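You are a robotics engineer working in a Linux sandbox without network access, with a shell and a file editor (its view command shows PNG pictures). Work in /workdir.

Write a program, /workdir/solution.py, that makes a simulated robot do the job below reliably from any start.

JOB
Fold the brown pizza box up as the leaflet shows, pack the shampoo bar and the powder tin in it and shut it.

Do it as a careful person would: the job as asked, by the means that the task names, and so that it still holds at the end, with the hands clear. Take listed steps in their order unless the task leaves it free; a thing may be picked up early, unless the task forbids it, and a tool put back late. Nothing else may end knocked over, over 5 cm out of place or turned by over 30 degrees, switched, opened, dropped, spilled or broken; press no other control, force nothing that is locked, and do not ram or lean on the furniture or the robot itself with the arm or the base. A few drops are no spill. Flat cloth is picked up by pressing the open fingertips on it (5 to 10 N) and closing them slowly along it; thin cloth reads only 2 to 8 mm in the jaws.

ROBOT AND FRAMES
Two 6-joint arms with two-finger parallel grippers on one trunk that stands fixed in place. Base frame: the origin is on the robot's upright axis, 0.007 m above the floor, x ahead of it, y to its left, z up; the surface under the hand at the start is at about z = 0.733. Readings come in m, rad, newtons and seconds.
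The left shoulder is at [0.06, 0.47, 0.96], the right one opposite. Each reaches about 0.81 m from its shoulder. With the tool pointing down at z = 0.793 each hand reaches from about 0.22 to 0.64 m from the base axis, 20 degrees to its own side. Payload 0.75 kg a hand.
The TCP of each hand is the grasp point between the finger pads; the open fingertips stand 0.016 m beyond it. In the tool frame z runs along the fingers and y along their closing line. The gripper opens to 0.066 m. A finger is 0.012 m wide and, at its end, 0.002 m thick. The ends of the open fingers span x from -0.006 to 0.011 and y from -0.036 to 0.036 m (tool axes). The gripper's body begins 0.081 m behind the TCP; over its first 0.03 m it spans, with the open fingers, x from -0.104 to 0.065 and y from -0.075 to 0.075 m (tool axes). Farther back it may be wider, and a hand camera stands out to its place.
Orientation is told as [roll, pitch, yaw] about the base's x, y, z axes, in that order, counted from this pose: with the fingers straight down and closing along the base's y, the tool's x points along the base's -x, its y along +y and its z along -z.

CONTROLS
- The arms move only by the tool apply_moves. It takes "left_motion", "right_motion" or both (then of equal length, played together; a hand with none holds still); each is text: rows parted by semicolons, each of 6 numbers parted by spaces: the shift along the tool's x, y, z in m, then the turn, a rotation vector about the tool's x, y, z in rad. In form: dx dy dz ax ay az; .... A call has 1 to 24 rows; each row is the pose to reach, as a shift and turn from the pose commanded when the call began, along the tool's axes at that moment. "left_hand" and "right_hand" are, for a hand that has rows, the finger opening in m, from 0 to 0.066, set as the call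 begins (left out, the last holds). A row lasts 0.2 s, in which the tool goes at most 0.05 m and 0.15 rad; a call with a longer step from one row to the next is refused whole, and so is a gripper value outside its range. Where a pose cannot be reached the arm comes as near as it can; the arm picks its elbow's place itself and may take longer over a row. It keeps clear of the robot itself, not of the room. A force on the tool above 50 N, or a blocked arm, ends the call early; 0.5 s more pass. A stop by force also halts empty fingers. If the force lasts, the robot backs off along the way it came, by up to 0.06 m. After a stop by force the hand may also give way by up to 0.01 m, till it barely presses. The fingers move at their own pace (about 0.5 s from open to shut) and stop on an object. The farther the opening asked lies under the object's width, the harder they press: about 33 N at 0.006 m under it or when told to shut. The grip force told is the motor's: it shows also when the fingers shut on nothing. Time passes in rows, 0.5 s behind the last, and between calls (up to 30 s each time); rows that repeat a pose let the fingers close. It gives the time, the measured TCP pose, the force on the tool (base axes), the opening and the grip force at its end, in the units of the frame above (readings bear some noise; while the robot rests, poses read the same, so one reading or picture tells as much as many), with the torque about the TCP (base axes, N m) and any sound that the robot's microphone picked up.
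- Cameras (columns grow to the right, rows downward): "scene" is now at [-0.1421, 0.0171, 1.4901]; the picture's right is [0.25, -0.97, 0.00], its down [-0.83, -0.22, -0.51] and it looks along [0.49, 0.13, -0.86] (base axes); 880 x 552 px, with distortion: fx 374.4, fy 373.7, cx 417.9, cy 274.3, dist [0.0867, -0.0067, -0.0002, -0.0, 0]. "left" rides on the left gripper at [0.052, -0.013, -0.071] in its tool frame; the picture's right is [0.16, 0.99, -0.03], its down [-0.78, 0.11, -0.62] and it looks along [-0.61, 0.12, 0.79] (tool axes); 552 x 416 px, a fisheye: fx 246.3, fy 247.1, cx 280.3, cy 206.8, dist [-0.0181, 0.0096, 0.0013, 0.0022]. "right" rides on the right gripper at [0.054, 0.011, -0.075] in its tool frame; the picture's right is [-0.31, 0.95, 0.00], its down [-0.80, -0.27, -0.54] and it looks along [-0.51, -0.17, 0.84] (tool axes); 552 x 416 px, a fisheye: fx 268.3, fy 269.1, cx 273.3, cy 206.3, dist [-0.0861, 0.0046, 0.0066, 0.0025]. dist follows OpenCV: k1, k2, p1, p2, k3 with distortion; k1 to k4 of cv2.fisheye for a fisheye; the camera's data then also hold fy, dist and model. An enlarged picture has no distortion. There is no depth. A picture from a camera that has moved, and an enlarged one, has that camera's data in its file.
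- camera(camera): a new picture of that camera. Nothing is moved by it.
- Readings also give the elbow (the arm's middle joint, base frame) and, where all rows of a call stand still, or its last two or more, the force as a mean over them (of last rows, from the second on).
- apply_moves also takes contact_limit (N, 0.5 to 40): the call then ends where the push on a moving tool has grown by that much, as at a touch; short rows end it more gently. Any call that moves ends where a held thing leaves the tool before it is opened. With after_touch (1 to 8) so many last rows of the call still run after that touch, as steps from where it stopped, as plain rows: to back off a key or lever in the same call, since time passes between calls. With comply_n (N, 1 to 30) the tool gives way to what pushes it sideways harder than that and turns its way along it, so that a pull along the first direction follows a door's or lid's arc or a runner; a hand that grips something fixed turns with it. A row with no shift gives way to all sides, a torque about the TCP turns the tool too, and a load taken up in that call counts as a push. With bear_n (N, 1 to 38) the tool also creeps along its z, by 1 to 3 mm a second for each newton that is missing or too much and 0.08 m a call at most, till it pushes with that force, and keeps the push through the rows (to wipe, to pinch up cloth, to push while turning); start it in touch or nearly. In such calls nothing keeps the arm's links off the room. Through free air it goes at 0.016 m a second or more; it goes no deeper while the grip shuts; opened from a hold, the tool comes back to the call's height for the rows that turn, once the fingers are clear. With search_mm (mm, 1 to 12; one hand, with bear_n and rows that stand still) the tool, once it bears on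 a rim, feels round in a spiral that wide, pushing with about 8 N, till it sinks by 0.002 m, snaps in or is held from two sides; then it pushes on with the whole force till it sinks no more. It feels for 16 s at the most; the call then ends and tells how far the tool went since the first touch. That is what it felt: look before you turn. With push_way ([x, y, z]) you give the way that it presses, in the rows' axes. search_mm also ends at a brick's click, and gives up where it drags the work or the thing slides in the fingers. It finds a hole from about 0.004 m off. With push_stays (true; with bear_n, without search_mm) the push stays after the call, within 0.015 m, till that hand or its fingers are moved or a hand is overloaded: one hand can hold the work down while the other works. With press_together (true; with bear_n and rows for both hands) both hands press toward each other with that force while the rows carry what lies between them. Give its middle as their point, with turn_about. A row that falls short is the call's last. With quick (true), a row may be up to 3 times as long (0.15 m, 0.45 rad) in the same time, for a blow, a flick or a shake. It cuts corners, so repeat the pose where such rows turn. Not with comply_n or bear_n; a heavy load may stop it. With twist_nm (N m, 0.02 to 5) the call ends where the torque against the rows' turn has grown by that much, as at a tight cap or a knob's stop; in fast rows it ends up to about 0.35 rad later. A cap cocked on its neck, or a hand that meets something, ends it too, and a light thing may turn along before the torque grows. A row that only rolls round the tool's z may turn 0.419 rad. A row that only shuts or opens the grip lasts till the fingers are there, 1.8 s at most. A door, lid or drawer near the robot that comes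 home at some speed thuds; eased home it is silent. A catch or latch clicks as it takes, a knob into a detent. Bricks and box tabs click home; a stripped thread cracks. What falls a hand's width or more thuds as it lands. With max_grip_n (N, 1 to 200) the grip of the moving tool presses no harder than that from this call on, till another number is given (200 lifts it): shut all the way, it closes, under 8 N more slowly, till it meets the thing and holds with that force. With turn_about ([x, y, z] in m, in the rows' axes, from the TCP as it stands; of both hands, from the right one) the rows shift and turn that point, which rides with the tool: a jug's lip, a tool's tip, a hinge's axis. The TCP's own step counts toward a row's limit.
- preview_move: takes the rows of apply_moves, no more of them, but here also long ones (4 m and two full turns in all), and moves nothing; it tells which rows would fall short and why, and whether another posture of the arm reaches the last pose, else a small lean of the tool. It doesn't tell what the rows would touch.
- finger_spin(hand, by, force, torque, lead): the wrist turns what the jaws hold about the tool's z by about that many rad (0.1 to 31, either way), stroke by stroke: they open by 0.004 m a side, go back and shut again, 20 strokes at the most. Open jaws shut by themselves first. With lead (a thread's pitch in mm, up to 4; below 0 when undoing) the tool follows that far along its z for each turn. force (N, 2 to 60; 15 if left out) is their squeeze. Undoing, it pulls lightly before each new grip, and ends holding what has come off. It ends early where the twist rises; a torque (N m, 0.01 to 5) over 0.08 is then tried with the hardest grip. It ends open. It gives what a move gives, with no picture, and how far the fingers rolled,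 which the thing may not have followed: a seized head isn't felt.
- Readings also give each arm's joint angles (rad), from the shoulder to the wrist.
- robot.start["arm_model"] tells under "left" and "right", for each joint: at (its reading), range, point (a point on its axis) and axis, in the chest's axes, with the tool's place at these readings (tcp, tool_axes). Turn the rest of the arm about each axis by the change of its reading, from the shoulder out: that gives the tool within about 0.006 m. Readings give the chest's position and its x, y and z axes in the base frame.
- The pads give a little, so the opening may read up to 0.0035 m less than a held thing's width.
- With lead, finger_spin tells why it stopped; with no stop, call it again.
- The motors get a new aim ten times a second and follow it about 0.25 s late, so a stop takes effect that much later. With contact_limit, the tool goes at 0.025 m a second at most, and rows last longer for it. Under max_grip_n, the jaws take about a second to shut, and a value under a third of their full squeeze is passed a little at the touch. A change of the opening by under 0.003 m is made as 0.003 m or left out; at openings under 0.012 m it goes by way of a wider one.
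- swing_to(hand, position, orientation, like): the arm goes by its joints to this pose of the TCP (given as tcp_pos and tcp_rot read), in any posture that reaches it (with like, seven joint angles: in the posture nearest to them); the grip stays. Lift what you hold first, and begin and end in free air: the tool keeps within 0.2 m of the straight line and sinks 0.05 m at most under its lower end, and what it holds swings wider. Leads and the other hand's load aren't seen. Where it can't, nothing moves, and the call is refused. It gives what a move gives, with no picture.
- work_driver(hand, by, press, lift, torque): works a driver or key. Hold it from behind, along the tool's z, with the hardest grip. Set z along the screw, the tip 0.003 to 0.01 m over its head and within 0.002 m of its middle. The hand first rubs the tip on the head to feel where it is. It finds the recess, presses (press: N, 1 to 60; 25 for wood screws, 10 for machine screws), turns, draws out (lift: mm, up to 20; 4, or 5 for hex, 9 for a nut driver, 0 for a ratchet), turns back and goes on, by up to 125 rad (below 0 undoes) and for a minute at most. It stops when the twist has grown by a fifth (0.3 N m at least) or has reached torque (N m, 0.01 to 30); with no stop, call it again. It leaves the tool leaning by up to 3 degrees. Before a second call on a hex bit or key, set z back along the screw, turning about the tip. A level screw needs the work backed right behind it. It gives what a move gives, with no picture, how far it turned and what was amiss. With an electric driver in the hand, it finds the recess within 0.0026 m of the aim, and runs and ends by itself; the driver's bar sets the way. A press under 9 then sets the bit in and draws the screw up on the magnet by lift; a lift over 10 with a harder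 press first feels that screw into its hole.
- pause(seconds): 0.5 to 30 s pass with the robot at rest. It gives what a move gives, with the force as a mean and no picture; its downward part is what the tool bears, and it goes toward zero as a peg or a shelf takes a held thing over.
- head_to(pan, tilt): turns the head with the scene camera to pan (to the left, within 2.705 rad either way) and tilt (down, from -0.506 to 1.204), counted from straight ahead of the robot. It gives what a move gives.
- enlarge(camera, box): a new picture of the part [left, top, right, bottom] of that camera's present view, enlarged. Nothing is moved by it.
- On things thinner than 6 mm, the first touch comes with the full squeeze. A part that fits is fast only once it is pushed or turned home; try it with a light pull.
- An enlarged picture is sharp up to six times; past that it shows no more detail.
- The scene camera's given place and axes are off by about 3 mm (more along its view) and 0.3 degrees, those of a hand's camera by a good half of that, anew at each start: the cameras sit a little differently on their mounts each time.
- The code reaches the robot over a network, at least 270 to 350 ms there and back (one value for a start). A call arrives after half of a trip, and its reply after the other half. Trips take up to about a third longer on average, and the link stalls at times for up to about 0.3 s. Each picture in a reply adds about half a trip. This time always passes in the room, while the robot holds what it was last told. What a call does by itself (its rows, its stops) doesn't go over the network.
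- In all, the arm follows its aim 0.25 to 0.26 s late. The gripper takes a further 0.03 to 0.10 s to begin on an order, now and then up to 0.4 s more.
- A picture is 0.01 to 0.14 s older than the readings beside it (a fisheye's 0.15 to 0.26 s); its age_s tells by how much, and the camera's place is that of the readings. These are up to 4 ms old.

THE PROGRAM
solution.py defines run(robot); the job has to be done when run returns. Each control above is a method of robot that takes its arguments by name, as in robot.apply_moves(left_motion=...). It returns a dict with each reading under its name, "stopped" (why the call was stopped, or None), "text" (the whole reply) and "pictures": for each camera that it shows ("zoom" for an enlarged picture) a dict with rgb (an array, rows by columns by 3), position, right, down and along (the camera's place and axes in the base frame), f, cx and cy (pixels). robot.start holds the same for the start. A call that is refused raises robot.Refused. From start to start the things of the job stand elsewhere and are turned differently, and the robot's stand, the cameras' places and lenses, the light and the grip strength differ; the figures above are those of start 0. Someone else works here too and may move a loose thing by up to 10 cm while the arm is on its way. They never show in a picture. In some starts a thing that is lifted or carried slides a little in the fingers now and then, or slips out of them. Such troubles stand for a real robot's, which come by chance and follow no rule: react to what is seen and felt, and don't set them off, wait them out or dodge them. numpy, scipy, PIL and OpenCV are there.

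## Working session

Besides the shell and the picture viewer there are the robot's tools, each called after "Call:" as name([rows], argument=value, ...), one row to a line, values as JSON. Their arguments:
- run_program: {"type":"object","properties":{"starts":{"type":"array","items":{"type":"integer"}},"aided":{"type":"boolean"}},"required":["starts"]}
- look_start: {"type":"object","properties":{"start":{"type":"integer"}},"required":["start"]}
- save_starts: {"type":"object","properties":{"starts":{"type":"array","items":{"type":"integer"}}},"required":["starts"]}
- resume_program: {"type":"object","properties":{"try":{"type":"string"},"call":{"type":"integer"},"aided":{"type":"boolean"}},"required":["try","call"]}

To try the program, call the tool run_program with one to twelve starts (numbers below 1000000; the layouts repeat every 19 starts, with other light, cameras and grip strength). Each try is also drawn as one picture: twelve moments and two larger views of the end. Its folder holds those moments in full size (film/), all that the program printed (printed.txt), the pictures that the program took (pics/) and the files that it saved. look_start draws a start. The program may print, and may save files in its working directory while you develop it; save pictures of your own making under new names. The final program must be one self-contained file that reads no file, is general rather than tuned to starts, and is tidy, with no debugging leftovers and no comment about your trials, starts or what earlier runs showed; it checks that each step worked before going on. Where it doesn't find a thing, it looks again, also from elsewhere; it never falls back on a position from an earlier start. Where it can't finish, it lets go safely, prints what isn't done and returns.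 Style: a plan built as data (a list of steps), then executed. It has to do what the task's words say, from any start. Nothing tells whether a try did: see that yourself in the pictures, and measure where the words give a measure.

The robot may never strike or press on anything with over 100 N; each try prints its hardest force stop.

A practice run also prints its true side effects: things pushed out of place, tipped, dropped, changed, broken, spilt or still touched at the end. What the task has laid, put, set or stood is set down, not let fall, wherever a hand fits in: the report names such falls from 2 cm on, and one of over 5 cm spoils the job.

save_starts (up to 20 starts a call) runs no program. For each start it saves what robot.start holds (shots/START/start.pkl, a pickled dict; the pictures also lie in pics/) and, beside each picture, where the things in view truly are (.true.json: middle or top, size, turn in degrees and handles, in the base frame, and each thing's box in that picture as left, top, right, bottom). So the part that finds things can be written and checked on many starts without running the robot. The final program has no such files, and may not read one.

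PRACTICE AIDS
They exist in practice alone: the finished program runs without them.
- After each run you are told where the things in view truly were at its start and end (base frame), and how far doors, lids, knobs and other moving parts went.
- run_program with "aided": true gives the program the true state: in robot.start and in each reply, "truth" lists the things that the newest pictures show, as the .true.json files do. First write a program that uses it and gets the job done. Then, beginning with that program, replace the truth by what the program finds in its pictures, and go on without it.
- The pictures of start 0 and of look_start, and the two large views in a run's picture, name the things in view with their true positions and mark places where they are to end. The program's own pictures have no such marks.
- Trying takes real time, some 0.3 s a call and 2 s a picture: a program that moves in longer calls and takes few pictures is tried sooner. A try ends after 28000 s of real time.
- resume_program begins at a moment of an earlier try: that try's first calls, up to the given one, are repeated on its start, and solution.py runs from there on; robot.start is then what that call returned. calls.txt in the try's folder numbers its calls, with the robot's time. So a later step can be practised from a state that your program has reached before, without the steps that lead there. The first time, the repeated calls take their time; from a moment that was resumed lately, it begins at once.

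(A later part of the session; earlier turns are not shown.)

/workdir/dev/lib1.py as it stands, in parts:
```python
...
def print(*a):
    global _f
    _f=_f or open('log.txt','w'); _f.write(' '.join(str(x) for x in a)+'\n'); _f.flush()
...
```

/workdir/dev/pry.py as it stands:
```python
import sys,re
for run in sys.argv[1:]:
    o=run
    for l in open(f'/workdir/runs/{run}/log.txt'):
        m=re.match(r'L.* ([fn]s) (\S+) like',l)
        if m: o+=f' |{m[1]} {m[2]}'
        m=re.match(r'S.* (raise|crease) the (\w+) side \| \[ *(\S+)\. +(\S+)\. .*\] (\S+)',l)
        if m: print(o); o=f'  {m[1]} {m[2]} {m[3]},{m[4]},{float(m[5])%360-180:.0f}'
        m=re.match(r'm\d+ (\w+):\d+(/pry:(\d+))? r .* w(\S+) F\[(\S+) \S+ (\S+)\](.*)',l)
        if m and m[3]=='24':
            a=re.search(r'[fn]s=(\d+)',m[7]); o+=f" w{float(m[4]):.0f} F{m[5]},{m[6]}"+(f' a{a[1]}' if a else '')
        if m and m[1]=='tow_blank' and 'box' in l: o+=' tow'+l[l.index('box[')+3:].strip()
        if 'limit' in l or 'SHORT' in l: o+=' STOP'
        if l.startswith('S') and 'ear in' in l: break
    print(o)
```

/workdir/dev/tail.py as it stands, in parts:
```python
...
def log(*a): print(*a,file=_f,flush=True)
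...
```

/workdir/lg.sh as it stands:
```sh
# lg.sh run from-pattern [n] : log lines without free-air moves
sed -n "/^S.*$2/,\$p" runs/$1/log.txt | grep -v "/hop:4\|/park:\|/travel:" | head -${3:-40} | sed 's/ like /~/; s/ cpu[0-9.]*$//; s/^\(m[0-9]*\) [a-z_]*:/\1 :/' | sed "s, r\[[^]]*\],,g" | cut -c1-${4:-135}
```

```bash
cd /workdir && for s in 0 3 10; do echo "== $s"; sed -n "/^S.*roll it/,/^S.*raise the back/p" runs/067_start$s/log.txt | grep -v "/hop:\|/park:\|/travel:\|take_to_goal\|leave_wall\|settle\|unwind\|rise:\|draw_back" | sed 's/ like /~/; s/ cpu[0-9.]*$//; s/^\(m[0-9]*\) [a-z_]*:/\1 :/' | sed "s, r\[[^]]*\],,g" | cut -c1-160 | head -42; done
```

```text
== 0
S511 t1025 roll it over the ears and lock its tabs | [ 364. -176.  735.] 179.0 fs=75 ns=81 ffe=81 nfe=80 fbe=81 nbe=80 fw=42 roll=1
L515 pic81 err[ 5.8  2.1 -0.3] ~0.89
m519 :18 r [83.5 -35.8 13.8] e[2 -0.8 1.8] w1.8 F[2 1 7]
L522 pic82 err[ 5.9  1.7 -0.1] fw 39/41 roll 2/1~0.89
m523 :24/set_upright:1 l [-52.4 178.3 54.3] e[2.6 0.5 2.4] w0.0 F[0 -2 2]
m524 :24/set_upright:2 l [-51.8 73.6 78.1] e[3.2 4.1 -1.3] w0.0 F[-3 12 1] ns=78 ffe=90 nfe=91 fw=90 roll=6 top=7
m525 :25 l [-50.4 55.2 68.2] e[4.6 3.8 -1.5] w0.0 F[-3 14 4] ffe=93 nfe=95 roll=22 top=31 box[363 -179 735 -179]
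m526 :26 l [-50.3 48 60.2] e[4.7 2.2 4.4] w0.0 F[-4 11 9] ns=82 ffe=96 nfe=100 roll=34 top=55
m527 :27 l [-50 46.3 50.1] e[5 0.5 4.3] w0.0 F[-1 4 8] ns=89 ffe=90 roll=48 top=85
L532 pic83 err[ 6.   2.1 -0.5] ~0.92
m533 :15 r [45.6 73.8 78.2] e[0.6 2.8 -1.8] w53.8 F[-10 -11 0] ns=91 top=92
m534 :16 r [46.1 73.1 42.2] e[1.1 2.1 0.2] w53.8 F[-2 -2 2] top=92
m535 :17 r [46.2 70.5 40.9] e[1.2 8.5 7.9] w32.9 F[8 10 3] nfe=95 roll=55 top=97 box[364 -173 735 -177]
m536 :18 r [46.7 71.2 38.7] e[1.7 8.2 12.7] w32.8 F[6 7 7] roll=60 top=96
m537 :19 l [-51.5 57.6 70.5] e[0.5 -0.4 -1.5] w0.0 F[4 -11 -3] nfe=92 top=97
m538 :20 l [-51.4 59.5 46.2] e[0.6 1.5 -0.8] w0.0 F[0 3 2] top=97
m539 :22 l [-54.2 67.9 30.1] e[-2.2 9.9 -16.9] w0.0 F[2 -4 11] nfe=90 roll=63 top=98 box[349 -160 735 167]
m540 :23 r [50.5 71.3 27.1] e[5.5 5.3 16.1] w26.1 F[-3 -2 1] roll=76 top=98 STOP stopped in row 3 (right hand): the held thing left the tool; the commanded pose
m541 :23 r [50.4 71.7 26.7] e[5.4 5.7 15.7] w25.9 F[5 6 9] top=97
m542 :24 r [50 73 26.7] e[5 4 15.7] w22.7 F[-6 -8 18] roll=79 top=95 box[349 -163 735 168]
m543 :25 l [-51.4 56.4 52.4] e[0.6 -1.6 5.4] w0.0 F[1 1 -4] top=96
m544 :26 r [50.3 77.3 25 ] e[5.3 4.3 12 ] w8.5 F[-8 -8 11] ns=89 roll=90 top=81 box[363 -176 736 -179] HEARD click, click
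m545 :28 r [50.5 77.3 19.4] e[5.5 4.3 7.4] w9.4 F[8 7 10] top=81
m546 :29 l [-52.2 62.3 44.1] e[-0.2 4.3 -2.9] w0.0 F[2 -4 11] top=81
m547 :32/unpin:2 l [-50.3 43.9 76.3] e[1.7 -14.1 29.3] w0.0 F[0 1 -4] top=82
m548 :19/ease_off:2 r [49.1 74.8 18.9] e[4.1 1.8 3.9] w9.0 F[1 3 -3] box[362 -178 735 -180]
m549 :19/open_wide:1 r [47.8 73.5 19.3] e[2.8 0.5 4.3] w66.1 F[-3 -2 -2]
m554 :19/ease_off:2 l [-49.2 38.1 99.8] e[1.1 -5.9 19.4] w0.0 F[1 -4 -4]
m555 :19/open_wide:1 l [-49.5 37.3 100 ] e[0.8 -6.6 19.5] w65.5 F[1 -4 0]
S559 t1126 raise the back wall | [ 362. -178.  735.] -180.0 fs=89 ns=89 ffe=90 nfe=90 fbe=81 nbe=80 fw=90 roll=90
== 3
S409 t799 roll it over the ears and lock its tabs | [ 376. -180.  735.] -178.0 fs=76 ns=78 ffe=80 nfe=78 fbe=81 nbe=80 fw=42 roll=1
L413 pic93 err[-0.6  1.9 -0.2] ~0.93
m417 :18 r [82.7 -34.6 14.2] e[1.2 0.4 2.2] w1.8 F[3 2 13]
L420 pic94 err[-0.8  1.5  0. ] fw 40/41 roll 1/1~0.93
m421 :24/set_upright:1 l [-50.5 179.7 55.3] e[4.5 1.2 2.7] w0.0 F[2 -1 3]
m422 :24/set_upright:2 l [-51.9 72.4 77.4] e[3.1 3.2 -2.7] w0.0 F[-4 12 2] ns=74 ffe=90 nfe=92 fw=91 roll=7 top=8
m423 :25 l [-51.3 54.3 68.4] e[3.7 2.9 -1.3] w0.0 F[-4 14 3] ffe=92 nfe=98 roll=22 top=31 box[375 -180 735 -175]
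m424 :26 l [-51 47.4 60.5] e[4 1.6 4.7] w0.0 F[-5 11 8] ns=78 nfe=106 roll=34 top=55
m425 :27 l [-50.7 44.9 52.7] e[4.3 -0.9 6.9] w0.0 F[0 0 8] ns=87 nfe=110 roll=44 top=77
L430 pic95 err[-0.9  1.2  0.1] ~0.93
m431 :15 r [44.1 70.8 78.4] e[-0.9 -0.2 -1.6] w53.8 F[-10 -8 0] top=87
m432 :16 r [45.4 70.9 43.8] e[0.4 -0.1 1.8] w53.6 F[-2 -1 4] nfe=108 top=89
m433 :17 r [46.3 68.3 46.1] e[1.3 6.3 13.1] w33.2 F[6 8 7] ns=92 roll=50 top=90 box[378 -176 735 -172]
m434 :18 r [47.5 68.7 47.9] e[2.5 5.7 21.9] w33.0 F[0 3 14] top=89
m435 :19 l [-52.4 56.7 70.2] e[-0.4 -1.3 -1.8] w0.0 F[3 -10 -3] nfe=106 top=89 box[379 -174 735 -172]
m436 :20 l [-51.3 58 49.1] e[0.7 -0 2.1] w0.0 F[0 0 3] top=89
m437 :22 l [-55.2 57.9 48.2] e[-3.2 -0.1 1.2] w0.0 F[1 -8 20] roll=52 top=89
m438 :23 r [49.7 71.6 28.5] e[4.7 5.6 17.5] w27.2 F[-3 -2 1] ns=90 nfe=90 roll=73 top=96 box[372 -169 735 180] STOP stopped in row 4 (right hand): the held thin
m439 :23 r [50.1 72.5 27.9] e[5.1 6.5 16.9] w27.2 F[1 3 6] top=97
m440 :24 r [51 73.2 27 ] e[6 4.2 16 ] w21.6 F[-5 -5 16] roll=79 top=97 box[373 -171 735 179]
m441 :25 l [-55.4 52.9 59.7] e[-3.4 -5.1 12.7] w0.0 F[1 0 -4] top=97
m442 :26 r [51.3 76.5 27.1] e[6.3 3.5 14.1] w13.8 F[-6 -7 13] ns=88 fw=89 roll=85 top=76 box[375 -172 735 -179]
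m443 :22 l [-55.7 62.8 40.8] e[-3.7 4.8 -6.2] w0.0 F[-1 1 9] roll=90 top=75 box[377 -174 736 -177]
m444 :23 r [45 67.9 9.8] e[-0 1.9 -1.2] w27.6 F[8 9 -4] top=81 box[374 -175 735 -179] HEARD click, click
m445 :24 r [45.9 69.8 11.9] e[0.9 0.8 0.9] w19.6 F[-8 -6 3] top=81 box[372 -178 735 179]
m446 :25 l [-56.6 62.1 41.3] e[-4.6 4.1 -5.7] w0.0 F[0 4 -2] top=81
m447 :26 r [45.5 74 13.9] e[0.5 1 0.9] w8.4 F[-8 -7 1] top=81 box[378 -178 738 -176]
m448 :28 r [45.4 74.2 11.2] e[0.4 1.2 -0.8] w8.8 F[7 7 6] top=81 box[378 -178 735 -176]
m449 :29 l [-56.7 60.6 42.6] e[-4.7 2.6 -4.4] w0.0 F[0 -5 15] top=82
m450 :32/unpin:2 l [-57.7 41.4 83.7] e[-5.7 -16.6 36.7] w0.0 F[0 0 -4] top=83
m451 :19/ease_off:2 r [45.6 72.6 14.1] e[0.6 -0.4 -0.9] w8.8 F[-1 0 -4] box[379 -180 737 -176]
m452 :19/open_wide:1 r [47.7 74.1 17.4] e[2.7 1.1 2.4] w66.0 F[7 5 -4] box[379 -179 735 -176]
m457 :19/ease_off:2 l [-56.6 36.7 103.1] e[1.1 -4.6 15 ] w0.0 F[0 0 -5]
m458 :19/open_wide:1 l [-56.2 37 103.1] e[1.4 -4.3 15 ] w65.6 F[0 0 0]
S462 t908 raise the back wall | [ 379. -179.  735.] -176.0 fs=89 ns=89 ffe=90 nfe=90 fbe=80 nbe=80 fw=89 roll=90
== 10
S361 t716 roll it over the ears and lock its tabs | [ 375. -176.  748.] -178.0 fs=76 ns=80 ffe=80 nfe=78 fbe=81 nbe=80 fw=41 roll=1
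L365 pic80 err[-0.5 -2.3 -0.6] ~0.94
m369 :18 r [83.1 -35.9 14.2] e[1.6 -0.9 2.2] w1.8 F[0 0 8]
L372 pic81 err[-0.6 -2.9 -0.7] fw 38/39 roll 1/1~0.93
m373 :24/set_upright:1 l [-52.6 181.7 52.5] e[2.4 1.1 1.8] w0.0 F[1 -1 3]
m374 :24/set_upright:2 l [-53.6 71.4 79.7] e[1.4 2.3 -0.4] w0.0 F[-3 12 2] ns=76 ffe=90 nfe=91 fw=91 roll=7 top=8
m375 :25 l [-53.6 52.6 70.3] e[1.4 1.2 0.6] w0.0 F[-4 13 4] nfe=96 roll=23 top=33
m376 :26 l [-53.3 45.2 60.4] e[1.7 -0.6 4.5] w0.0 F[-3 8 8] ns=81 nfe=103 roll=36 top=59
m377 :27 l [-53.4 44.9 49.1] e[1.6 -0.9 3.3] w0.0 F[2 -3 7] ns=90 nfe=100 fw=88 roll=49 top=87
L382 pic82 err[-0.7 -2.9 -1. ] ~0.90
m383 :15 r [43.6 72.3 78.4] e[-1.4 1.3 -1.6] w53.7 F[-9 -11 0] top=95
m384 :16 r [45.2 72.1 42.3] e[0.2 1.1 0.3] w53.7 F[1 1 3] top=95
m385 :17 r [45.2 70.2 43.7] e[0.2 8.2 10.7] w32.7 F[7 10 5] roll=54 top=94 box[375 -169 748 -175]
m386 :18 r [45.3 70.6 44.2] e[0.3 7.6 18.2] w33.0 F[3 5 11] nfe=96 roll=56 top=94
m387 :19 l [-52.9 57.6 68.3] e[-0.9 -0.4 -3.7] w0.0 F[4 -11 -3] top=94
m388 :20 l [-51.8 58.1 46.6] e[0.2 0.1 -0.4] w0.0 F[0 0 2] nfe=94 roll=57 top=94
m389 :22 l [-51.8 59.2 45.3] e[0.2 1.2 -1.7] w0.0 F[3 -6 17] roll=60 top=94
m390 :23 r [48.3 70.3 22.6] e[3.3 4.3 11.6] w27.3 F[6 5 5] nfe=90 roll=77 top=97 box[373 -169 749 -177]
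m391 :24 r [48.4 71.5 22 ] e[3.4 2.5 11 ] w21.9 F[-4 -5 14] roll=80 top=96
m392 :25 l [-52.4 61.1 41.3] e[-0.4 3.1 -5.7] w0.0 F[1 -3 3] top=96
m393 :26 r [48.4 75.3 22.8] e[3.4 2.3 9.8] w8.4 F[-8 -8 10] fs=88 ns=88 fw=90 roll=90 top=69 box[371 -170 750 -178]
m394 :28 r [48.6 74.9 21.1] e[3.6 1.9 9.1] w9.0 F[4 3 14] top=80 box[371 -170 748 -178] HEARD click, click
m395 :29 l [-52.7 62.3 43 ] e[-0.7 4.3 -4 ] w0.0 F[3 -7 25] top=89 box[371 -170 750 -178]
m396 :32/unpin:2 l [-54.2 58.7 44.7] e[-2.2 0.7 -2.3] w0.0 F[1 -2 -2] top=90 box[371 -170 748 -178]
m397 :32/unpin:3 l [-54.3 58.5 76.6] e[-2.3 0.5 -3.4] w0.0 F[0 1 -4] top=90
S401 t797 raise the back wall | [ 372. -170.  748.] -178.0 fs=89 ns=89 ffe=90 nfe=90 fbe=81 nbe=80 fw=89 roll=90
```

```bash
cd /workdir && sed -n 540,541p runs/067_start0/calls.txt | cut -c1-600; grep -h "left the tool" -r runs/0[0-3]*/printed.txt | head -3 | cut -c1-400; for s in 0 1 3 4 5 6 8 10 16 17 18 28; do echo "$s: $(grep STOP runs/067_start$s/log.txt | awk '{print $2}' | sort | uniq -c | tr -s ' \n' ' ')"; done
```

```text
540 1087.5 s apply_moves
541 1088.9 s apply_moves
0:  115 crease_side:19/bend:5 1 lock_front:23 
1:  2 crease_side:19/bend:5 
3:  1 lock_front:23 1 raise_side:6/pry:27 
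4:  1 raise_side:6/pry:25 
5:  1 crease_side:19/bend:5 1 raise_side:6/pry:27 
6:  649 crease_side:19/bend:5 1 lock_front:23 1 raise_side:6/pry:27 
8:  1 crease_side:19/bend:5 1 raise_side:6/pry:27 
10:  2 raise_side:6/pry:27 
16:  1 lock_front:24 
17:  2 raise_side:6/pry:27 
18:  1 crease_side:19/bend:5 1 raise_side:6/pry:25 1 raise_side:6/pry:27 
28:  1 crease_side:19/bend:5 1 lock_front:24 1 raise_side:6/pry:25 1 raise_side:6/pry:27 
```

```bash
cd /workdir && for s in 0 6; do grep "^S" runs/067_start$s/log.txt | cut -c1-110 | head -13; done; python dev/pry.py runs/067_start* | cut -c1-600
```

```text
S0 t0 find the flat box | [ 433. -114.  735.] 138.0 
S8 t12 calibrate on it | [ 433. -114.  735.] 138.0 
S63 t152 raise the far side | [ 433. -114.  735.] 138.0 
S167 t358 crease the far side | [ 447. -114.  735.] 139.0 fs=69
S201 t416 raise the near side | [ 378. -187.  735.] 174.0 fs=76 ffe=-1 fbe=-1
S256 t526 crease the near side | [ 403. -172.  735.] 171.0 fs=75 ns=69 ffe=-1 fbe=-1
S406 t798 fold the far front ear in | [ 404. -188.  735.] 173.0 fs=76 ns=81 ffe=-1 nfe=-3 fbe=-1 nbe=-3
S439 t870 fold the far back ear in | [ 365. -187.  735.] -176.0 fs=75 ns=80 ffe=81 nfe=-3 fbe=-1 nbe=-3
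S453 t901 fold the near front ear in | [ 365. -187.  735.] -176.0 fs=76 ns=80 ffe=81 nfe=-3 fbe=81 nbe=-3
S474 t946 fold the near back ear in | [ 366. -188.  735.] -176.0 fs=76 ns=80 ffe=81 nfe=80 fbe=81 nbe=-3
S488 t979 raise the front wall | [ 366. -188.  735.] -176.0 fs=76 ns=81 ffe=81 nfe=80 fbe=81 nbe=80
S511 t1025 roll it over the ears and lock its tabs | [ 364. -176.  735.] 179.0 fs=75 ns=81 ffe=81 nfe=80 fbe=8
S559 t1126 raise the back wall | [ 362. -178.  735.] -180.0 fs=89 ns=89 ffe=90 nfe=90 fbe=81 nbe=80 fw=90 roll
S0 t0 find the flat box | [ 471. -109.  740.] 178.0 
S8 t12 calibrate on it | [ 471. -109.  740.] 178.0 
S63 t145 raise the far side | [ 471. -109.  740.] 178.0 
S132 t280 crease the far side | [ 395. -110.  741.] 154.0 fs=72
S166 t336 raise the near side | [ 388. -184.  741.] -176.0 fs=77
S220 t436 crease the near side | [ 407. -175.  740.] -178.0 fs=77 ns=62
S890 t1573 fold the far front ear in | [ 415. -174.  741.] -177.0 fs=76 ns=85 nfe=-7 nbe=-7
S923 t1644 fold the far back ear in | [ 370. -171.  741.] -177.0 fs=74 ns=85 ffe=79 nfe=-7 nbe=-7 fw=-2
S937 t1676 fold the near front ear in | [ 370. -171.  741.] -177.0 fs=78 ns=85 ffe=79 nfe=-7 fbe=82 nbe=-7
S958 t1720 fold the near back ear in | [ 370. -171.  741.] -177.0 fs=78 ns=84 ffe=79 nfe=78 fbe=82 nbe=-7
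S972 t1751 raise the front wall | [ 370. -171.  741.] -177.0 fs=78 ns=86 ffe=79 nfe=78 fbe=82 nbe=81
S995 t1797 roll it over the ears and lock its tabs | [ 373. -173.  741.] -177.0 fs=75 ns=86 ffe=79 nfe=82 fbe=
S1043 t1895 raise the back wall | [ 374. -173.  741.] -177.0 fs=89 ns=89 ffe=90 nfe=90 fbe=81 nbe=80 fw=90 rolTraceback (most recent call last):
  File "/workdir/dev/pry.py", line 4, in <module>
    for l in open(f'/workdir/runs/{run}/log.txt'):
             ~~~~^^^^^^^^^^^^^^^^^^^^^^^^^^^^^^^^
FileNotFoundError: [Errno 2] No such file or directory: '/workdir/runs/runs/067_start0/log.txt'
```

```bash
cd /workdir && sh lg.sh 067_start6 "crease the near side" 20 230 | cut -c1-200; sh lg.sh 067_start6 "crease the near side" 675 130 | tail -16;  python dev/pry.py $(cd runs; ls -d 067_*) | cut -c1-400; grep -rh "left the tool" runs/*/printed.txt runs/*/log.txt | awk '{print length($0), $0}' | sort -n | tail -1 | cut -c1-500
```

```text
S220 t436 crease the near side | [ 407. -175.  740.] -178.0 fs=77 ns=62
L221 pic50 err[-0.3 -1.5 -0.1] ~0.92
m223 :12/hop:5 r [-81.4 -0.8 70.1] e[0.1 -0.8 0.1] w66.0 F[-4 -5 1]
L224 pic51 err[-0.8 -1.4 -0. ] ~0.92
m225 :14 r [-81 1.4 14.5] e[0.5 1.4 0.5] w66.0 F[2 0 2]
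m226 :15 r [-76.4 0.2 5.7] e[0 0.2 0.9] w66.0 F[-4 -3 4]
m227 :16 r [-76.2 -0.1 4.9] e[0.3 -0.1 0.1] w65.5 F[-2 0 18]
m228 :19/bend:5 r [-71.9 -0.9 5.1] e[-4.2 -0.8 0.2] w45.8 F[-10 -6 23] ns=79 box[404 -175 740 -178]
m229 :19/bend:5 r [-69.1 -1 7.2] e[-3.6 -0.9 -0 ] w41.3 F[-11 -8 24] ns=90
m230 :19/bend:5 r [-66.3 -0.8 9.2] e[-3.4 -0.7 -0.1] w37.2 F[-11 -10 26] ns=102
m231 :19/bend:5 r [-63.5 -0.4 11.1] e[-3.3 -0.3 0.1] w33.8 F[-14 -11 28] ns=113
m232 :19/bend:5 r [-59.7 0 11.8] e[-2.4 0.1 -0.5] w28.6 F[-16 -12 29] ns=127
m233 :19/bend:5 r [-53.8 1.9 12.2] e[0.4 2 -0.5] w24.7 F[-15 -12 31] ns=136 nfe=-4 nbe=-4 box[408 -173 740 -178]
m234 :19/bend:5 r [-51.3 2.3 12.6] e[0.3 2.4 0.7] w22.1 F[4 1 4] ns=141 nfe=-16 nbe=-16 STOP stopped in row 3 (right hand): the held thing left the tool; the commanded pose is now the
m235 :19/bend:5 r [-51.1 2.4 12.6] e[0.5 2.5 0.7] w22.1 F[2 1 4] STOP stopped in row 1 (right hand): the held thing left the tool; the commanded pose is now the
m236 :19/bend:5 r [-50.9 2.5 12.6] e[0.6 2.6 0.7] w22.1 F[2 1 5] STOP stopped in row 1 (right hand): the held thing left the tool; the commanded pose is now the
m237 :19/bend:5 r [-50.9 2.6 12.6] e[0.6 2.7 0.7] w22.1 F[3 1 3] STOP stopped in row 1 (right hand): the held thing left the tool; the commanded pose is now the
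m238 :19/bend:5 r [-50.7 2.7 12.5] e[0.8 2.8 0.6] w22.1 F[3 1 3] STOP stopped in row 1 (right hand): the held thing left the tool; the commanded pose is now the
m239 :19/bend:5 r [-50.6 2.5 12.6] e[0.9 2.6 0.7] w22.1 F[2 0 4] STOP stopped in row 1 (right hand): the held thing left the tool; the commanded pose is now the
m240 :19/bend:5 r [-50.6 2.6 12.6] e[0.9 2.7 0.7] w22.1 F[2 0 4] STOP stopped in row 1 (right hand): the held thing left the tool; the commanded pose is now the
m880 :19/bend:5 r [-45.7 8.6 12.3] e[5.8 8.7 0.5] w21.8 F[1 0 1] STOP stopped in row 1 (right hand): the held thing left the tool;
m881 :19/bend:5 r [-45.7 8.6 12.3] e[5.8 8.7 0.5] w21.8 F[2 1 2] STOP stopped in row 1 (right hand): the held thing left the tool;
m882 :19/bend:5 r [-45.7 8.6 12.2] e[5.8 8.7 0.4] w21.8 F[4 1 2] STOP stopped in row 1 (right hand): the held thing left the tool;
m883 :19/bend:5 r [-45.1 8.3 11.9] e[6.4 8.4 0 ] w21.1 F[-4 -1 24]
m884 :21/bend:5 r [-50.8 6.2 13.4] e[4.8 6.3 0.8] w29.1 F[8 8 3] ns=124 nfe=-7 nbe=-7 box[414 -168 740 -178]
m885 :21/bend:5 r [-56.8 3.1 11.8] e[3.2 3.2 0.6] w35.1 F[7 6 2] ns=106 box[414 -170 740 -177]
m886 :21/bend:5 r [-62.6 0.5 8.6] e[1.6 0.6 0.3] w41.3 F[6 6 -1] ns=89 box[413 -172 740 -177]
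m887 :21/bend:5 r [-67 -1.8 5.2] e[0.7 -1.7 0.4] w46.3 F[6 4 -1] ns=85 box[412 -174 740 -177]
m888 :22 r [-71.6 0.3 11.7] e[1.6 0.4 3.7] w60.3 F[5 5 -4] box[415 -174 741 -177]
m889 :23 r [-84.2 -1.6 81.6] e[-1 -1.5 1.6] w60.3 F[0 -1 -4]
L890 pic52 err[-0.4 -1.6 -0.6] ns 86/85~0.87
S890 t1573 fold the far front ear in | [ 415. -174.  741.] -177.0 fs=76 ns=85 nfe=-7 nbe=-7
m891 <lambda>:0/slide_box:4 r [-93.7 -2.9 231 ] e[-2.1 -2.9 1 ] w60.3 F[1 0 -2]
m892 <lambda>:0/slide_box:4 r [-131.7 -317.9 276 ] e[-3.8 -0.5 -3.8] w60.3 F[-4 0 -3]
L893 pic53 err[-0.3 -1.6 -0.7] ~0.91
L895 pic55 err[-0.3 -1.6 -0.7] ~0.91
067_start0
  raise far 433,-114,-42 |fs -0/0 |fs -0/0 |fs 6/6 |fs 8/8 |fs 9/9 |fs 20/19 |fs 28/28 |fs 34/35 |fs 87/89 |fs 67/69
  crease far 447,-114,-41 |fs 73/76
  raise near 378,-187,-6 |ns 0/1 |ns 16/17 |ns 25/26 |ns 31/34 |ns 90/89 |ns 69/69
  crease near 403,-172,-9 |ns 81/81
067_start1
  raise far 339,-315,-28 |fs 0/0 |fs 17/17 |fs 28/28 |fs 35/36 |fs 87/90 |fs 65/68
  crease far 339,-313,-27 |fs 5/81 |fs 4/82 |fs 4/82
067_start10
  raise far 449,-85,-36 tow[429 -89 748 134] |fs 0/0 |fs 22/22 |fs 30/30 |fs 40/40 |fs 88/90 |fs 69/72
  crease far 419,-73,-45 |fs 76/78
  raise near 388,-183,4 |ns 0/0 |ns 20/21 |ns 30/31 |ns 38/39 |ns 90/89 |ns 69/68
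  crease near 416,-177,2 |ns 80/79
067_start16
  raise far 402,-64,24 tow[371 -135 751 174] |fs -0/0 |fs 6/6 |fs 18/19 |fs 28/29 |fs 34/37 |fs 85/87 |fs 61/62
  crease far 352,-138,-8 |fs 72/74
  raise near 380,-189,3 |ns 1/1 |ns 16/17 |ns 24/25 |ns 31/32 |ns 90/89 |ns 69/69
  crease near 427,-172,-1 |ns 80/80
067_start17
  raise far 448,-227,28 |fs -0/0 |fs 14/14 |fs 25/24 |fs 32/32 |fs 90/92 |fs 68/71
  crease far 444,-224,21 |fs 72/75
  raise near 404,-220,5 |ns -0/0 |ns 19/19 |ns 27/27 |ns 33/34 |ns 90/90 |ns 69/69
  crease near 435,-206,2 |ns 81/81
067_start18
  raise far 345,-57,26 tow[344 -106 734 -175] |fs -0/0 |fs 10/10 |fs 22/22 |fs 33/33 |fs 86/89 |fs 70/72
  crease far 322,-112,5 |fs 74/77
  raise near 374,-188,4 |ns -0/0 |ns 19/20 |ns 28/29 |ns 34/35 |ns 89/88 |ns 58/62
  crease near 416,-180,2 |ns 77/77
067_start28
  raise far 453,-6,12 tow[410 -74 745 161] tow[406 -69 745 161] tow[398 -81 745 155] |fs 0/0 |fs 18/18 |fs 29/28 |fs 37/34 |fs 87/89 |fs 69/71
  crease far 389,-82,-25 |fs 75/77
  raise near 393,-185,1 |ns -0/0 |ns 19/20 |ns 29/31 |ns 35/37 |ns 90/89 |ns 69/69
  crease near 410,-178,-1 |ns 79/78
067_start3
  raise far 338,-251,-11 |fs -0/0 |fs 8/8 |fs 20/20 |fs 29/30 |fs 35/37 |fs 85/88 |fs 61/63
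  crease far 316,-255,-11 |fs 70/73 |fs 75/78
  raise near 351,-320,9 |ns 0/0 |ns 17/17 |ns 26/27 |ns 33/34 |ns 89/88 |ns 62/62
  crease near 409,-307,6 |ns 78/77
067_start4
  raise far 344,-149,-5 |fs -0/0 |fs 7/7 |fs 20/20 |fs 29/31 |fs 32/45 |fs 85/88 |fs 60/62
  crease far 319,-151,-7 |fs 72/75
  raise near 380,-186,3 |ns 1/1 |ns 17/17 |ns 25/26 |ns 32/34 |ns 87/87 |ns 60/61
  crease near 403,-176,1 |ns 74/75
067_start5
  raise far 338,-111,14 |fs -0/0 |fs 17/17 |fs 26/27 |fs 35/36 |fs 86/88 |fs 67/69
  crease far 327,-118,16 |fs 72/75 |fs 76/78
  raise near 375,-189,3 |ns 0/0 |ns 20/20 |ns 30/31 |ns 89/89 |ns 69/69
  crease near 408,-182,3 |ns 77/78
067_start6
  raise far 471,-109,-2 tow[396 -105 741 155] |fs -0/0 |fs 18/18 |fs 29/28 |fs 37/36 |fs 88/90 |fs 71/72
  crease far 395,-110,-26 |fs 76/77
  raise near 388,-184,4 |ns -0/0 |ns 18/20 |ns 28/29 |ns 35/37 |ns 88/88 |ns 60/62
  crease near 407,-175,2 |ns 86/85
067_start8
  raise far 430,-122,35 tow[397 -213 743 -158] |fs -0/0 |fs 16/16 |fs 25/26 |fs 32/34 |fs 87/89 |fs 66/69
  crease far 378,-225,21 |fs 74/77
  raise near 381,-189,3 |ns 0/0 |ns 16/16 |ns 27/27 |ns 33/34 |ns 90/89 |ns 70/69
  crease near 410,-180,3 |ns 82/81
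294 m266 crease_side:19/bend:5 r [-47.7 6.2 12.6] e[3 8.3 0.7] r[1.3 -3.4 -1 ] w22.4 F[2 1 4] nfe=-7 nbe=-7 STOP stopped in row 3 (right hand): the held thing left the tool; the commanded pose is now the SHORT row 3 (row 3: joint 2 at its end (1 is at the shoulder); short by 0.004 m and 0.035 rad)
```

```bash
cd /workdir && cat > dev/cr.py <<'E'
import sys,re
for run in sys.argv[1:]:
    out='';cur=None
    for l in open(f'/workdir/runs/{run}/log.txt'):
        if l.startswith('S'):
            cur='fs' if 'crease the far side' in l else 'ns' if 'crease the near side' in l else None
            if cur: out+=f'\n   {cur}:'
            seq=[]
        elif cur and 'bend' in l and 'crease_side:19' in l:
            m=re.search(rf' {cur}=(\d+)',l); e=re.search(r' [fn]fe=(-?\d+)',l)
            if m and int(m[1])>122: out+=f" {m[1]}{'('+e[1]+')' if e else ''} {re.search(r' e(.[^]]*.)',l)[1]} {re.search(r' (w[0-9.]+)',l)[1]}"
        elif cur and l.startswith('L') and f' {cur} ' in l: out+=' => '+re.search(rf'{cur} (\S+)',l)[1]
    print(run,out)
E
python dev/cr.py $(cd runs; ls -d 067_*)
```

```text
067_start0 
   fs: 128 [2.6 -3 0.2] w26.3 134 [5.6 -2.3 0.3] w21.1 => 73/76
   ns: 131 [1.1 3.5 -1 ] w29.2 137(-6) [1.7 4.5 -0.9] w25.6 => 81/81
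067_start1 
   fs: 125 [-1.1 -2.8 -0.6] w31.0 135 [-0.6 -3.5 -0.8] w26.4 138(-8) [2.8 -3 1.4] w23.6 142(-19) [1.7 -3.4 -0.6] w21.7 => 5/81 126 [0.1 -1.4 -0.7] w30.6 136 [0.2 -1.9 -1.1] w26.0 141(-16) [3.1 -1.7 -0.8] w21.7 => 4/82 123 [0 -1.3 -0.8] w30.8 134 [0.3 -1.8 -1.5] w25.5 139(-14) [3.1 -2.1 -0.8] w21.3 => 4/82
067_start10 
   fs: 124 [-0.8 -1.7 0.1] w31.2 134 [-0.2 -1.6 -0.2] w26.7 138(-8) [2.8 -1 0.2] w22.2 => 76/78
   ns: 129 [0.5 2.1 -0.3] w29.7 137(-5) [2.1 3.5 -0.7] w25.5 142(-14) [2.9 6.1 -0.5] w21.6 => 80/79
067_start16 
   fs: 127 [2.8 -0.2 -0.3] w25.8 135(-2) [5.5 -0.2 -0.6] w20.1 => 72/74
   ns: 130 [3.7 3.3 -0.8] w28.9 137(-5) [5 4.5 -0.7] w25.2 144(-21) [4.6 5.5 -0.9] w20.4 => 80/80
067_start17 
   fs: 130 [2 1.3 -0.4] w25.5 136(-3) [5.1 1.8 -0.5] w20.6 => 72/75
   ns: 132 [4.7 2.2 -1.1] w29.9 138(-6) [5.7 3 -1.3] w26.4 144(-21) [6.4 4.1 -0.8] w22.6 => 81/81
067_start18 
   fs: 130 [-0.9 -3.4 -0.2] w26.5 135(-3) [2.3 -3.2 -0 ] w21.5 => 74/77
   ns: 125 [1.5 4 -0.6] w29.3 135 [3 5.3 -0.9] w25.0 137 [3.1 8.6 -0.2] w21.1 => 77/77
067_start28 
   fs: 132 [0.7 0.2 -0.1] w25.9 138(-7) [3 0.5 0.1] w21.0 => 75/77
   ns: 135 [-2.8 -1.1 -1.1] w24.8 137(-9) [-5.9 -0.8 -0.1] w22.1 139 [-5.3 -0.7 -0.6] w20.9 => 79/78
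067_start3 
   fs: 124 [-1.9 -2 -1.1] w25.6 136(-3) [-1.9 -1.6 -1.8] w19.8 => 70/73 132 [-1.4 -2.1 -1 ] w25.8 137(-7) [0.7 -1.4 -1.3] w21.2 => 75/78
   ns: 126 [5.1 3.8 -0.8] w29.6 136(-3) [5.9 4.6 -1.1] w25.2 140(-12) [5.8 6.5 -1.1] w21.2 => 78/77
067_start4 
   fs: 129 [-1.3 -2.5 -0.4] w26.0 135(-2) [2.2 -1.5 -1.1] w20.1 => 72/75
   ns: 127 [2.3 2.6 -1.7] w29.5 136(-2) [4.1 4.1 -2.1] w25.3 132(-0) [3 6.2 -2.6] w18.7 => 74/75
067_start5 
   fs: 126 [0.4 -4 -0.6] w26.1 133 [3.9 -3.9 -0.3] w20.9 => 72/75 123 [-0.8 -2.4 -0.3] w31.0 132 [-0.2 -2.8 -0.5] w26.1 139(-8) [3.5 -2.5 -0.8] w20.2 => 76/78
   ns: 123 [-4.5 0.2 -0.1] w29.3 135 [-3.1 0.9 -0.7] w24.1 137 [-2.8 3.8 -0.3] w20.9 => 77/78
067_start6 
   fs: 123 [0 -0.9 -0.2] w30.9 132 [0.9 -0.8 -0.9] w26.3 136(-5) [4.8 -0.7 -0.4] w21.3 => 76/77
   ns: 127 [-2.4 0.1 -0.5] w28.6 136(-4) [0.4 2 -0.5] w24.7 141(-16) [0.3 2.4 0.7] w22.1 => 86/85
067_start8 
   fs: 130 [0.2 -1.1 -1 ] w26.0 134 [2.4 -0.4 -0.5] w22.5 136(-4) [1 -0.5 -1.4] w21.1 => 74/77
   ns: 132 [5.1 4.8 0.1] w30.0 138(-6) [6.3 5.5 0.3] w26.6 144(-21) [7.2 6.7 0.5] w22.3 => 82/81
```

```bash
cd /workdir && sh lg.sh 067_start8 "raise the front wall" 60 150 | grep -v "take_wall:3\|settle\|unwind\|rise:\|draw_back" | tail -32; echo; sh lg.sh 067_start28 "crease the lid" 44 170
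```

```text
m362 :29 l [-40.4 68.1 91.5] e[3 0.5 -1 ] w34.2 F[-5 10 2] r [-72.8 -6.7 13 ] e[2 -4.9 -1 ] w2.1 F[-2 -7 8] fs=75 ffe=89 nfe=89 fw=88 box[396 -158 743
m363 :34 l [-51.6 118.3 133.8] e[0.6 -4.2 2.4] w34.0 F[4 -8 -2] ffe=80 nfe=86 fw=42 roll=1 top=1 box[395 -155 743 -170]
m364 :35/leave_wall:1 r [-81.2 -13.2 14.4] e[0.7 1.4 0.4] w44.2 F[0 -1 -4] ns=82 nfe=80
m365 :35/leave_wall:2 r [-82.4 -12.5 81.2] e[-0.4 2.1 1.2] w44.2 F[0 -2 -5]
L366 pic81 err[-0.6  3.2 -0.6] fw 41/42~0.90
S366 t754 roll it over the ears and lock its tabs | [ 395. -154.  743.] -170.0 fs=75 ns=82 ffe=80 nfe=80 fbe=81 nbe=80 fw=42 roll=1
m367 :17/take_to_goal:2 r [68.9 -37.7 94.1] e[-20.6 -2.7 26.1] w50.3 F[-7 -5 0]
m368 :17/take_to_goal:2 r [85.7 -32.1 66.4] e[-3.8 2.9 -1.6] w50.3 F[1 1 2]
m369 :17/take_to_goal:2 r [86 -32.3 65.4] e[-3.5 2.7 -2.6] w50.3 F[-7 -6 0]
L370 pic82 err[-0.6  3.3 -0.6] ~0.90
m371 :17/take_to_goal:2 r [89.6 -32.7 9.7] e[0.1 2.3 -2.3] w50.3 F[-2 -1 2]
m372 :17/take_to_goal:2 r [83.9 -35.7 9.7] e[2.4 -0.7 -2.3] w2.0 F[8 6 0] fs=89 ffe=85 box[398 -156 743 -171]
m373 :17/take_to_goal:3 r [82.1 -31.5 9.9] e[2.4 -0.5 -2.1] w2.0 F[8 6 0] box[396 -153 743 -170]
m374 :18 r [83.4 -35.6 9.4] e[1.9 -0.6 -2.6] w2.0 F[5 3 5]
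m376 :20/hop:5 l [-55.7 171.6 117.9] e[-0.7 -2.4 2.9] w0.0 F[-5 7 1]
L377 pic83 err[-0.9  3.2 -0.5] fw 40/41 roll 0/1~0.89
m378 :24/set_upright:1 l [-51.7 179.5 52.9] e[3.3 0.8 -0 ] w0.0 F[-1 0 2]
m379 :24/set_upright:2 l [-52.3 70.9 76.2] e[2.7 1.9 -4.2] w0.0 F[-3 11 2] ns=79 ffe=90 nfe=91 fw=91 roll=6 top=7 box[394 -155 743 -169]
m380 :25 l [-56 52.4 62.6] e[-1 1 -7] w0.0 F[-5 14 3] roll=8 top=10 box[394 -170 743 -161]
m381 :26 l [-53.9 48.9 49.9] e[1.1 3.2 -5.9] w0.0 F[-7 14 7] roll=2 top=3 box[396 -176 743 -159]
m382 :27 l [-53.3 45 49.4] e[1.7 -0.8 3.6] w0.0 F[-3 4 14] ffe=93 box[397 -179 743 -159]
m383 :33/leave_wall:1 r [81.9 -32.3 10.6] e[2.1 -0.2 -1.4] w44.2 F[1 0 -4] fs=78 ffe=80 nfe=80 fw=51 box[430 -248 743 -155]
m384 :33/leave_wall:2 r [81.9 -32.1 76.8] e[2.2 0 -3.2] w44.2 F[0 0 -3]
m386 :13/hop:5 r [46.5 7.8 78 ] e[1.5 -2.2 -2 ] w54.2 F[-8 -6 1] top=1
m393 :19/ease_off:2 r [31.1 99.3 83.2] e[1.4 -0.2 -0.8] w54.2 F[-2 -1 -3]
m394 :19/open_wide:1 r [31.9 99.2 83.7] e[2.3 -0.4 -0.3] w65.9 F[7 4 -2]
m399 :19/ease_off:2 l [-61.3 151.9 43.3] e[0.8 -1.3 -5.5] w0.0 F[1 -2 -4]
m400 :19/open_wide:1 l [-60.8 150.6 46.3] e[1.3 -2.6 -2.5] w65.9 F[-1 1 -4]
m405 :17/take_to_goal:2 r [84.9 -36.1 63.9] e[-4.6 -1.1 -4.1] w50.0 F[-8 -4 1]
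m406 :17/take_to_goal:2 r [86.9 -36.1 68 ] e[-2.6 -1.1 -0 ] w50.0 F[-9 -5 2]
m413 :19/ease_off:2 r [105.2 -35.5 71.1] e[2.2 2.8 0.1] w50.0 F[4 2 0]
m414 :19/open_wide:1 r [105.1 -35.2 71.1] e[2.1 3.1 0.1] w65.9 F[-1 0 -1]

S642 t1286 crease the lid | [374. -38. 744.] -177.0 fs=83 ns=83 ffe=83 nfe=83 fbe=82 nbe=80 fw=54 roll=55 bw=30 lid=7 fwi=88 nwi=86 flap=60
L643 pic140 err[-2.5  3.6  0.8] ~0.69
m644 :9/brace:3 l [-0.6 68.8 77.3] e[-0.6 2.8 1.3] w63.6 F[-4 5 3]
m645 :9/brace:3 l [0.6 67.8 74.1] e[0.6 1.8 -1.9] w63.6 F[-2 2 4]
m646 :9/brace:3 l [-0 69 73.9] e[-0 3 -2.1] w63.6 F[-4 4 3]
L647 pic141 err[-2.5  3.7  0.8] ~0.73
m648 :9/brace:3 l [1.4 60.4 58.2] e[1.4 -5.6 7.2] w63.7 F[-3 4 8] ffe=89 nfe=89 fw=59
m649 :9/brace:3 l [2.4 62.5 52.1] e[2.4 -3.5 1.1] w63.6 F[-2 -2 21] fs=88 ns=88 ffe=97 nfe=98 fw=65 roll=59 bw=22 top=51
m650 :11/behind_lid:4 r [-39.7 -320.3 251 ] e[0.3 -0.3 1 ] w34.1 F[0 0 3] bw=16
m651 :11/behind_lid:8 r [2.8 -301.7 72.8] e[2.8 -98.6 1.5] w60.1 F[-4 2 4] fs=90 ns=90 ffe=95 nfe=96 fw=63
m652 :11/behind_lid:8 r [0.7 -200.9 75.5] e[0.7 2.2 4.2] w60.1 F[3 -1 -4] bw=4 lid=5 flap=87 box[374 -37 744 -177]
m653 :11/behind_lid:9 r [2 -202.5 73 ] e[2 0.6 1.8] w60.1 F[-3 -1 3] flap=62
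L654 pic142 err[-2.4  3.5  1.1] ~0.85
m655 :13 r [1.3 1.6 97.5] e[1.3 -4.2 0.6] w60.1 F[-5 -6 2] ffe=88 nfe=90 lid=72 flap=104
m656 :14 r [1.9 -133.9 134 ] e[1.9 -2.7 0.1] w60.1 F[2 0 4] lid=28 flap=76
L657 pic143 err[-2.2  3.3  1.1] lid 29/28~0.87
S657 t1326 shut the lid | [374. -37. 744.] -177.0 fs=90 ns=90 ffe=88 nfe=89 fbe=82 nbe=80 fw=62 roll=60 bw=4 lid=28 fwi=88 nwi=86 flap=76
m659 :21/settle:4 r [2.6 -149.6 62 ] e[2.6 -3.3 0.4] w60.1 F[-4 -3 4]
L660 pic144 err[-2.4  3.6  1.1] ~0.81
m661 :23 r [-3.7 -55.9 53.8] e[-3.7 0.7 0 ] w60.1 F[-1 -1 -5] roll=60 bw=4 lid=13 top=54
m662 :24 l [-1.4 61.5 53.1] e[-1.6 -3.6 2.1] w63.6 F[0 0 -4] fw=60
m663 :25 l [1.6 113.4 120.8] e[1.6 -1.6 0.8] w63.6 F[1 0 -4] fs=83 ns=83 ffe=83 nfe=83 fw=52 roll=56 top=51
m670 :19/ease_off:2 r [-2.2 -79.9 58.9] e[-2.3 0.6 0.2] w60.1 F[1 0 -4]
m671 :19/open_wide:1 r [-2.7 -80.1 58.9] e[-2.8 0.4 0.2] w66.0 F[0 -1 -5]
m672 :19/draw_back:1 r [-1.6 -111.8 122.8] e[-1.9 -0 0.1] w66.0 F[6 3 -3]
m673 :19/rise:1 r [-3.2 -113 199.6] e[-3.5 -1.2 -0.4] w66.0 F[1 0 -4]
m674 :19/unwind:8 r [-102.8 -482.2 275.8] e[-1.1 0.8 -1.9] w66.0 F[0 0 -3] flap=68
m675 :19/settle:4 r [-101.6 -482.4 272.8] e[0.1 0.6 -4.9] w66.0 F[-5 0 -4]
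m676 :19/ease_off:2 l [-0.1 90 122.7] e[1 -1.1 -0.3] w63.6 F[-1 1 -5]
m677 :19/open_wide:1 l [-0.1 90 122.7] e[1 -1.1 -0.3] w63.6 F[-1 1 -5]
m678 :19/draw_back:1 l [-1.2 132.2 177.5] e[0.3 0.2 0.8] w63.6 F[5 -4 -2]
m679 :19/rise:1 l [-1.2 132.7 200.9] e[0.2 0.7 0.9] w63.6 F[0 0 -4]
m680 :19/unwind:8 l [-37.3 512.4 274.8] e[0.2 -2.5 -2.9] w63.6 F[-4 -1 -4]
m681 :19/settle:4 l [-36 512.7 271.7] e[1.5 -2.2 -6 ] w63.6 F[-4 0 -2]
m688 :19/settle:4 r [-733.5 -733 277.7] e[-0.2 -0.6 0.1] w66.0 F[-4 -1 -2]
m689 :19/settle:4 l [-211.2 121.4 277.5] e[0.1 0.8 -0.1] w63.6 F[-5 0 -4]
m696 :19/settle:4 r [-737.5 -729 277.6] e[-0.3 0 -0 ] w66.0 F[-5 0 -3]
m697 :19/settle:4 l [-211.7 120.3 278.3] e[-0.5 -1.1 0.6] w63.6 F[-5 1 -4]
m698 :25/_run_code:23 r [-738.7 -728.5 277.5] e[-1.5 0.6 -0.2] w66.0 F[-4 -1 -3]
m699 :25/_run_code:23 l [-211.7 120.9 277.5] e[-0.5 -0.5 -0.2] w63.6 F[-4 0 -3]
S699 t1407 end | [374. -37. 744.] -177.0 fs=83 ns=83 ffe=83 nfe=83 fbe=82 nbe=80 fw=52 roll=56 bw=4 lid=13 fwi=88 nwi=86 flap=68 cpu 110
```

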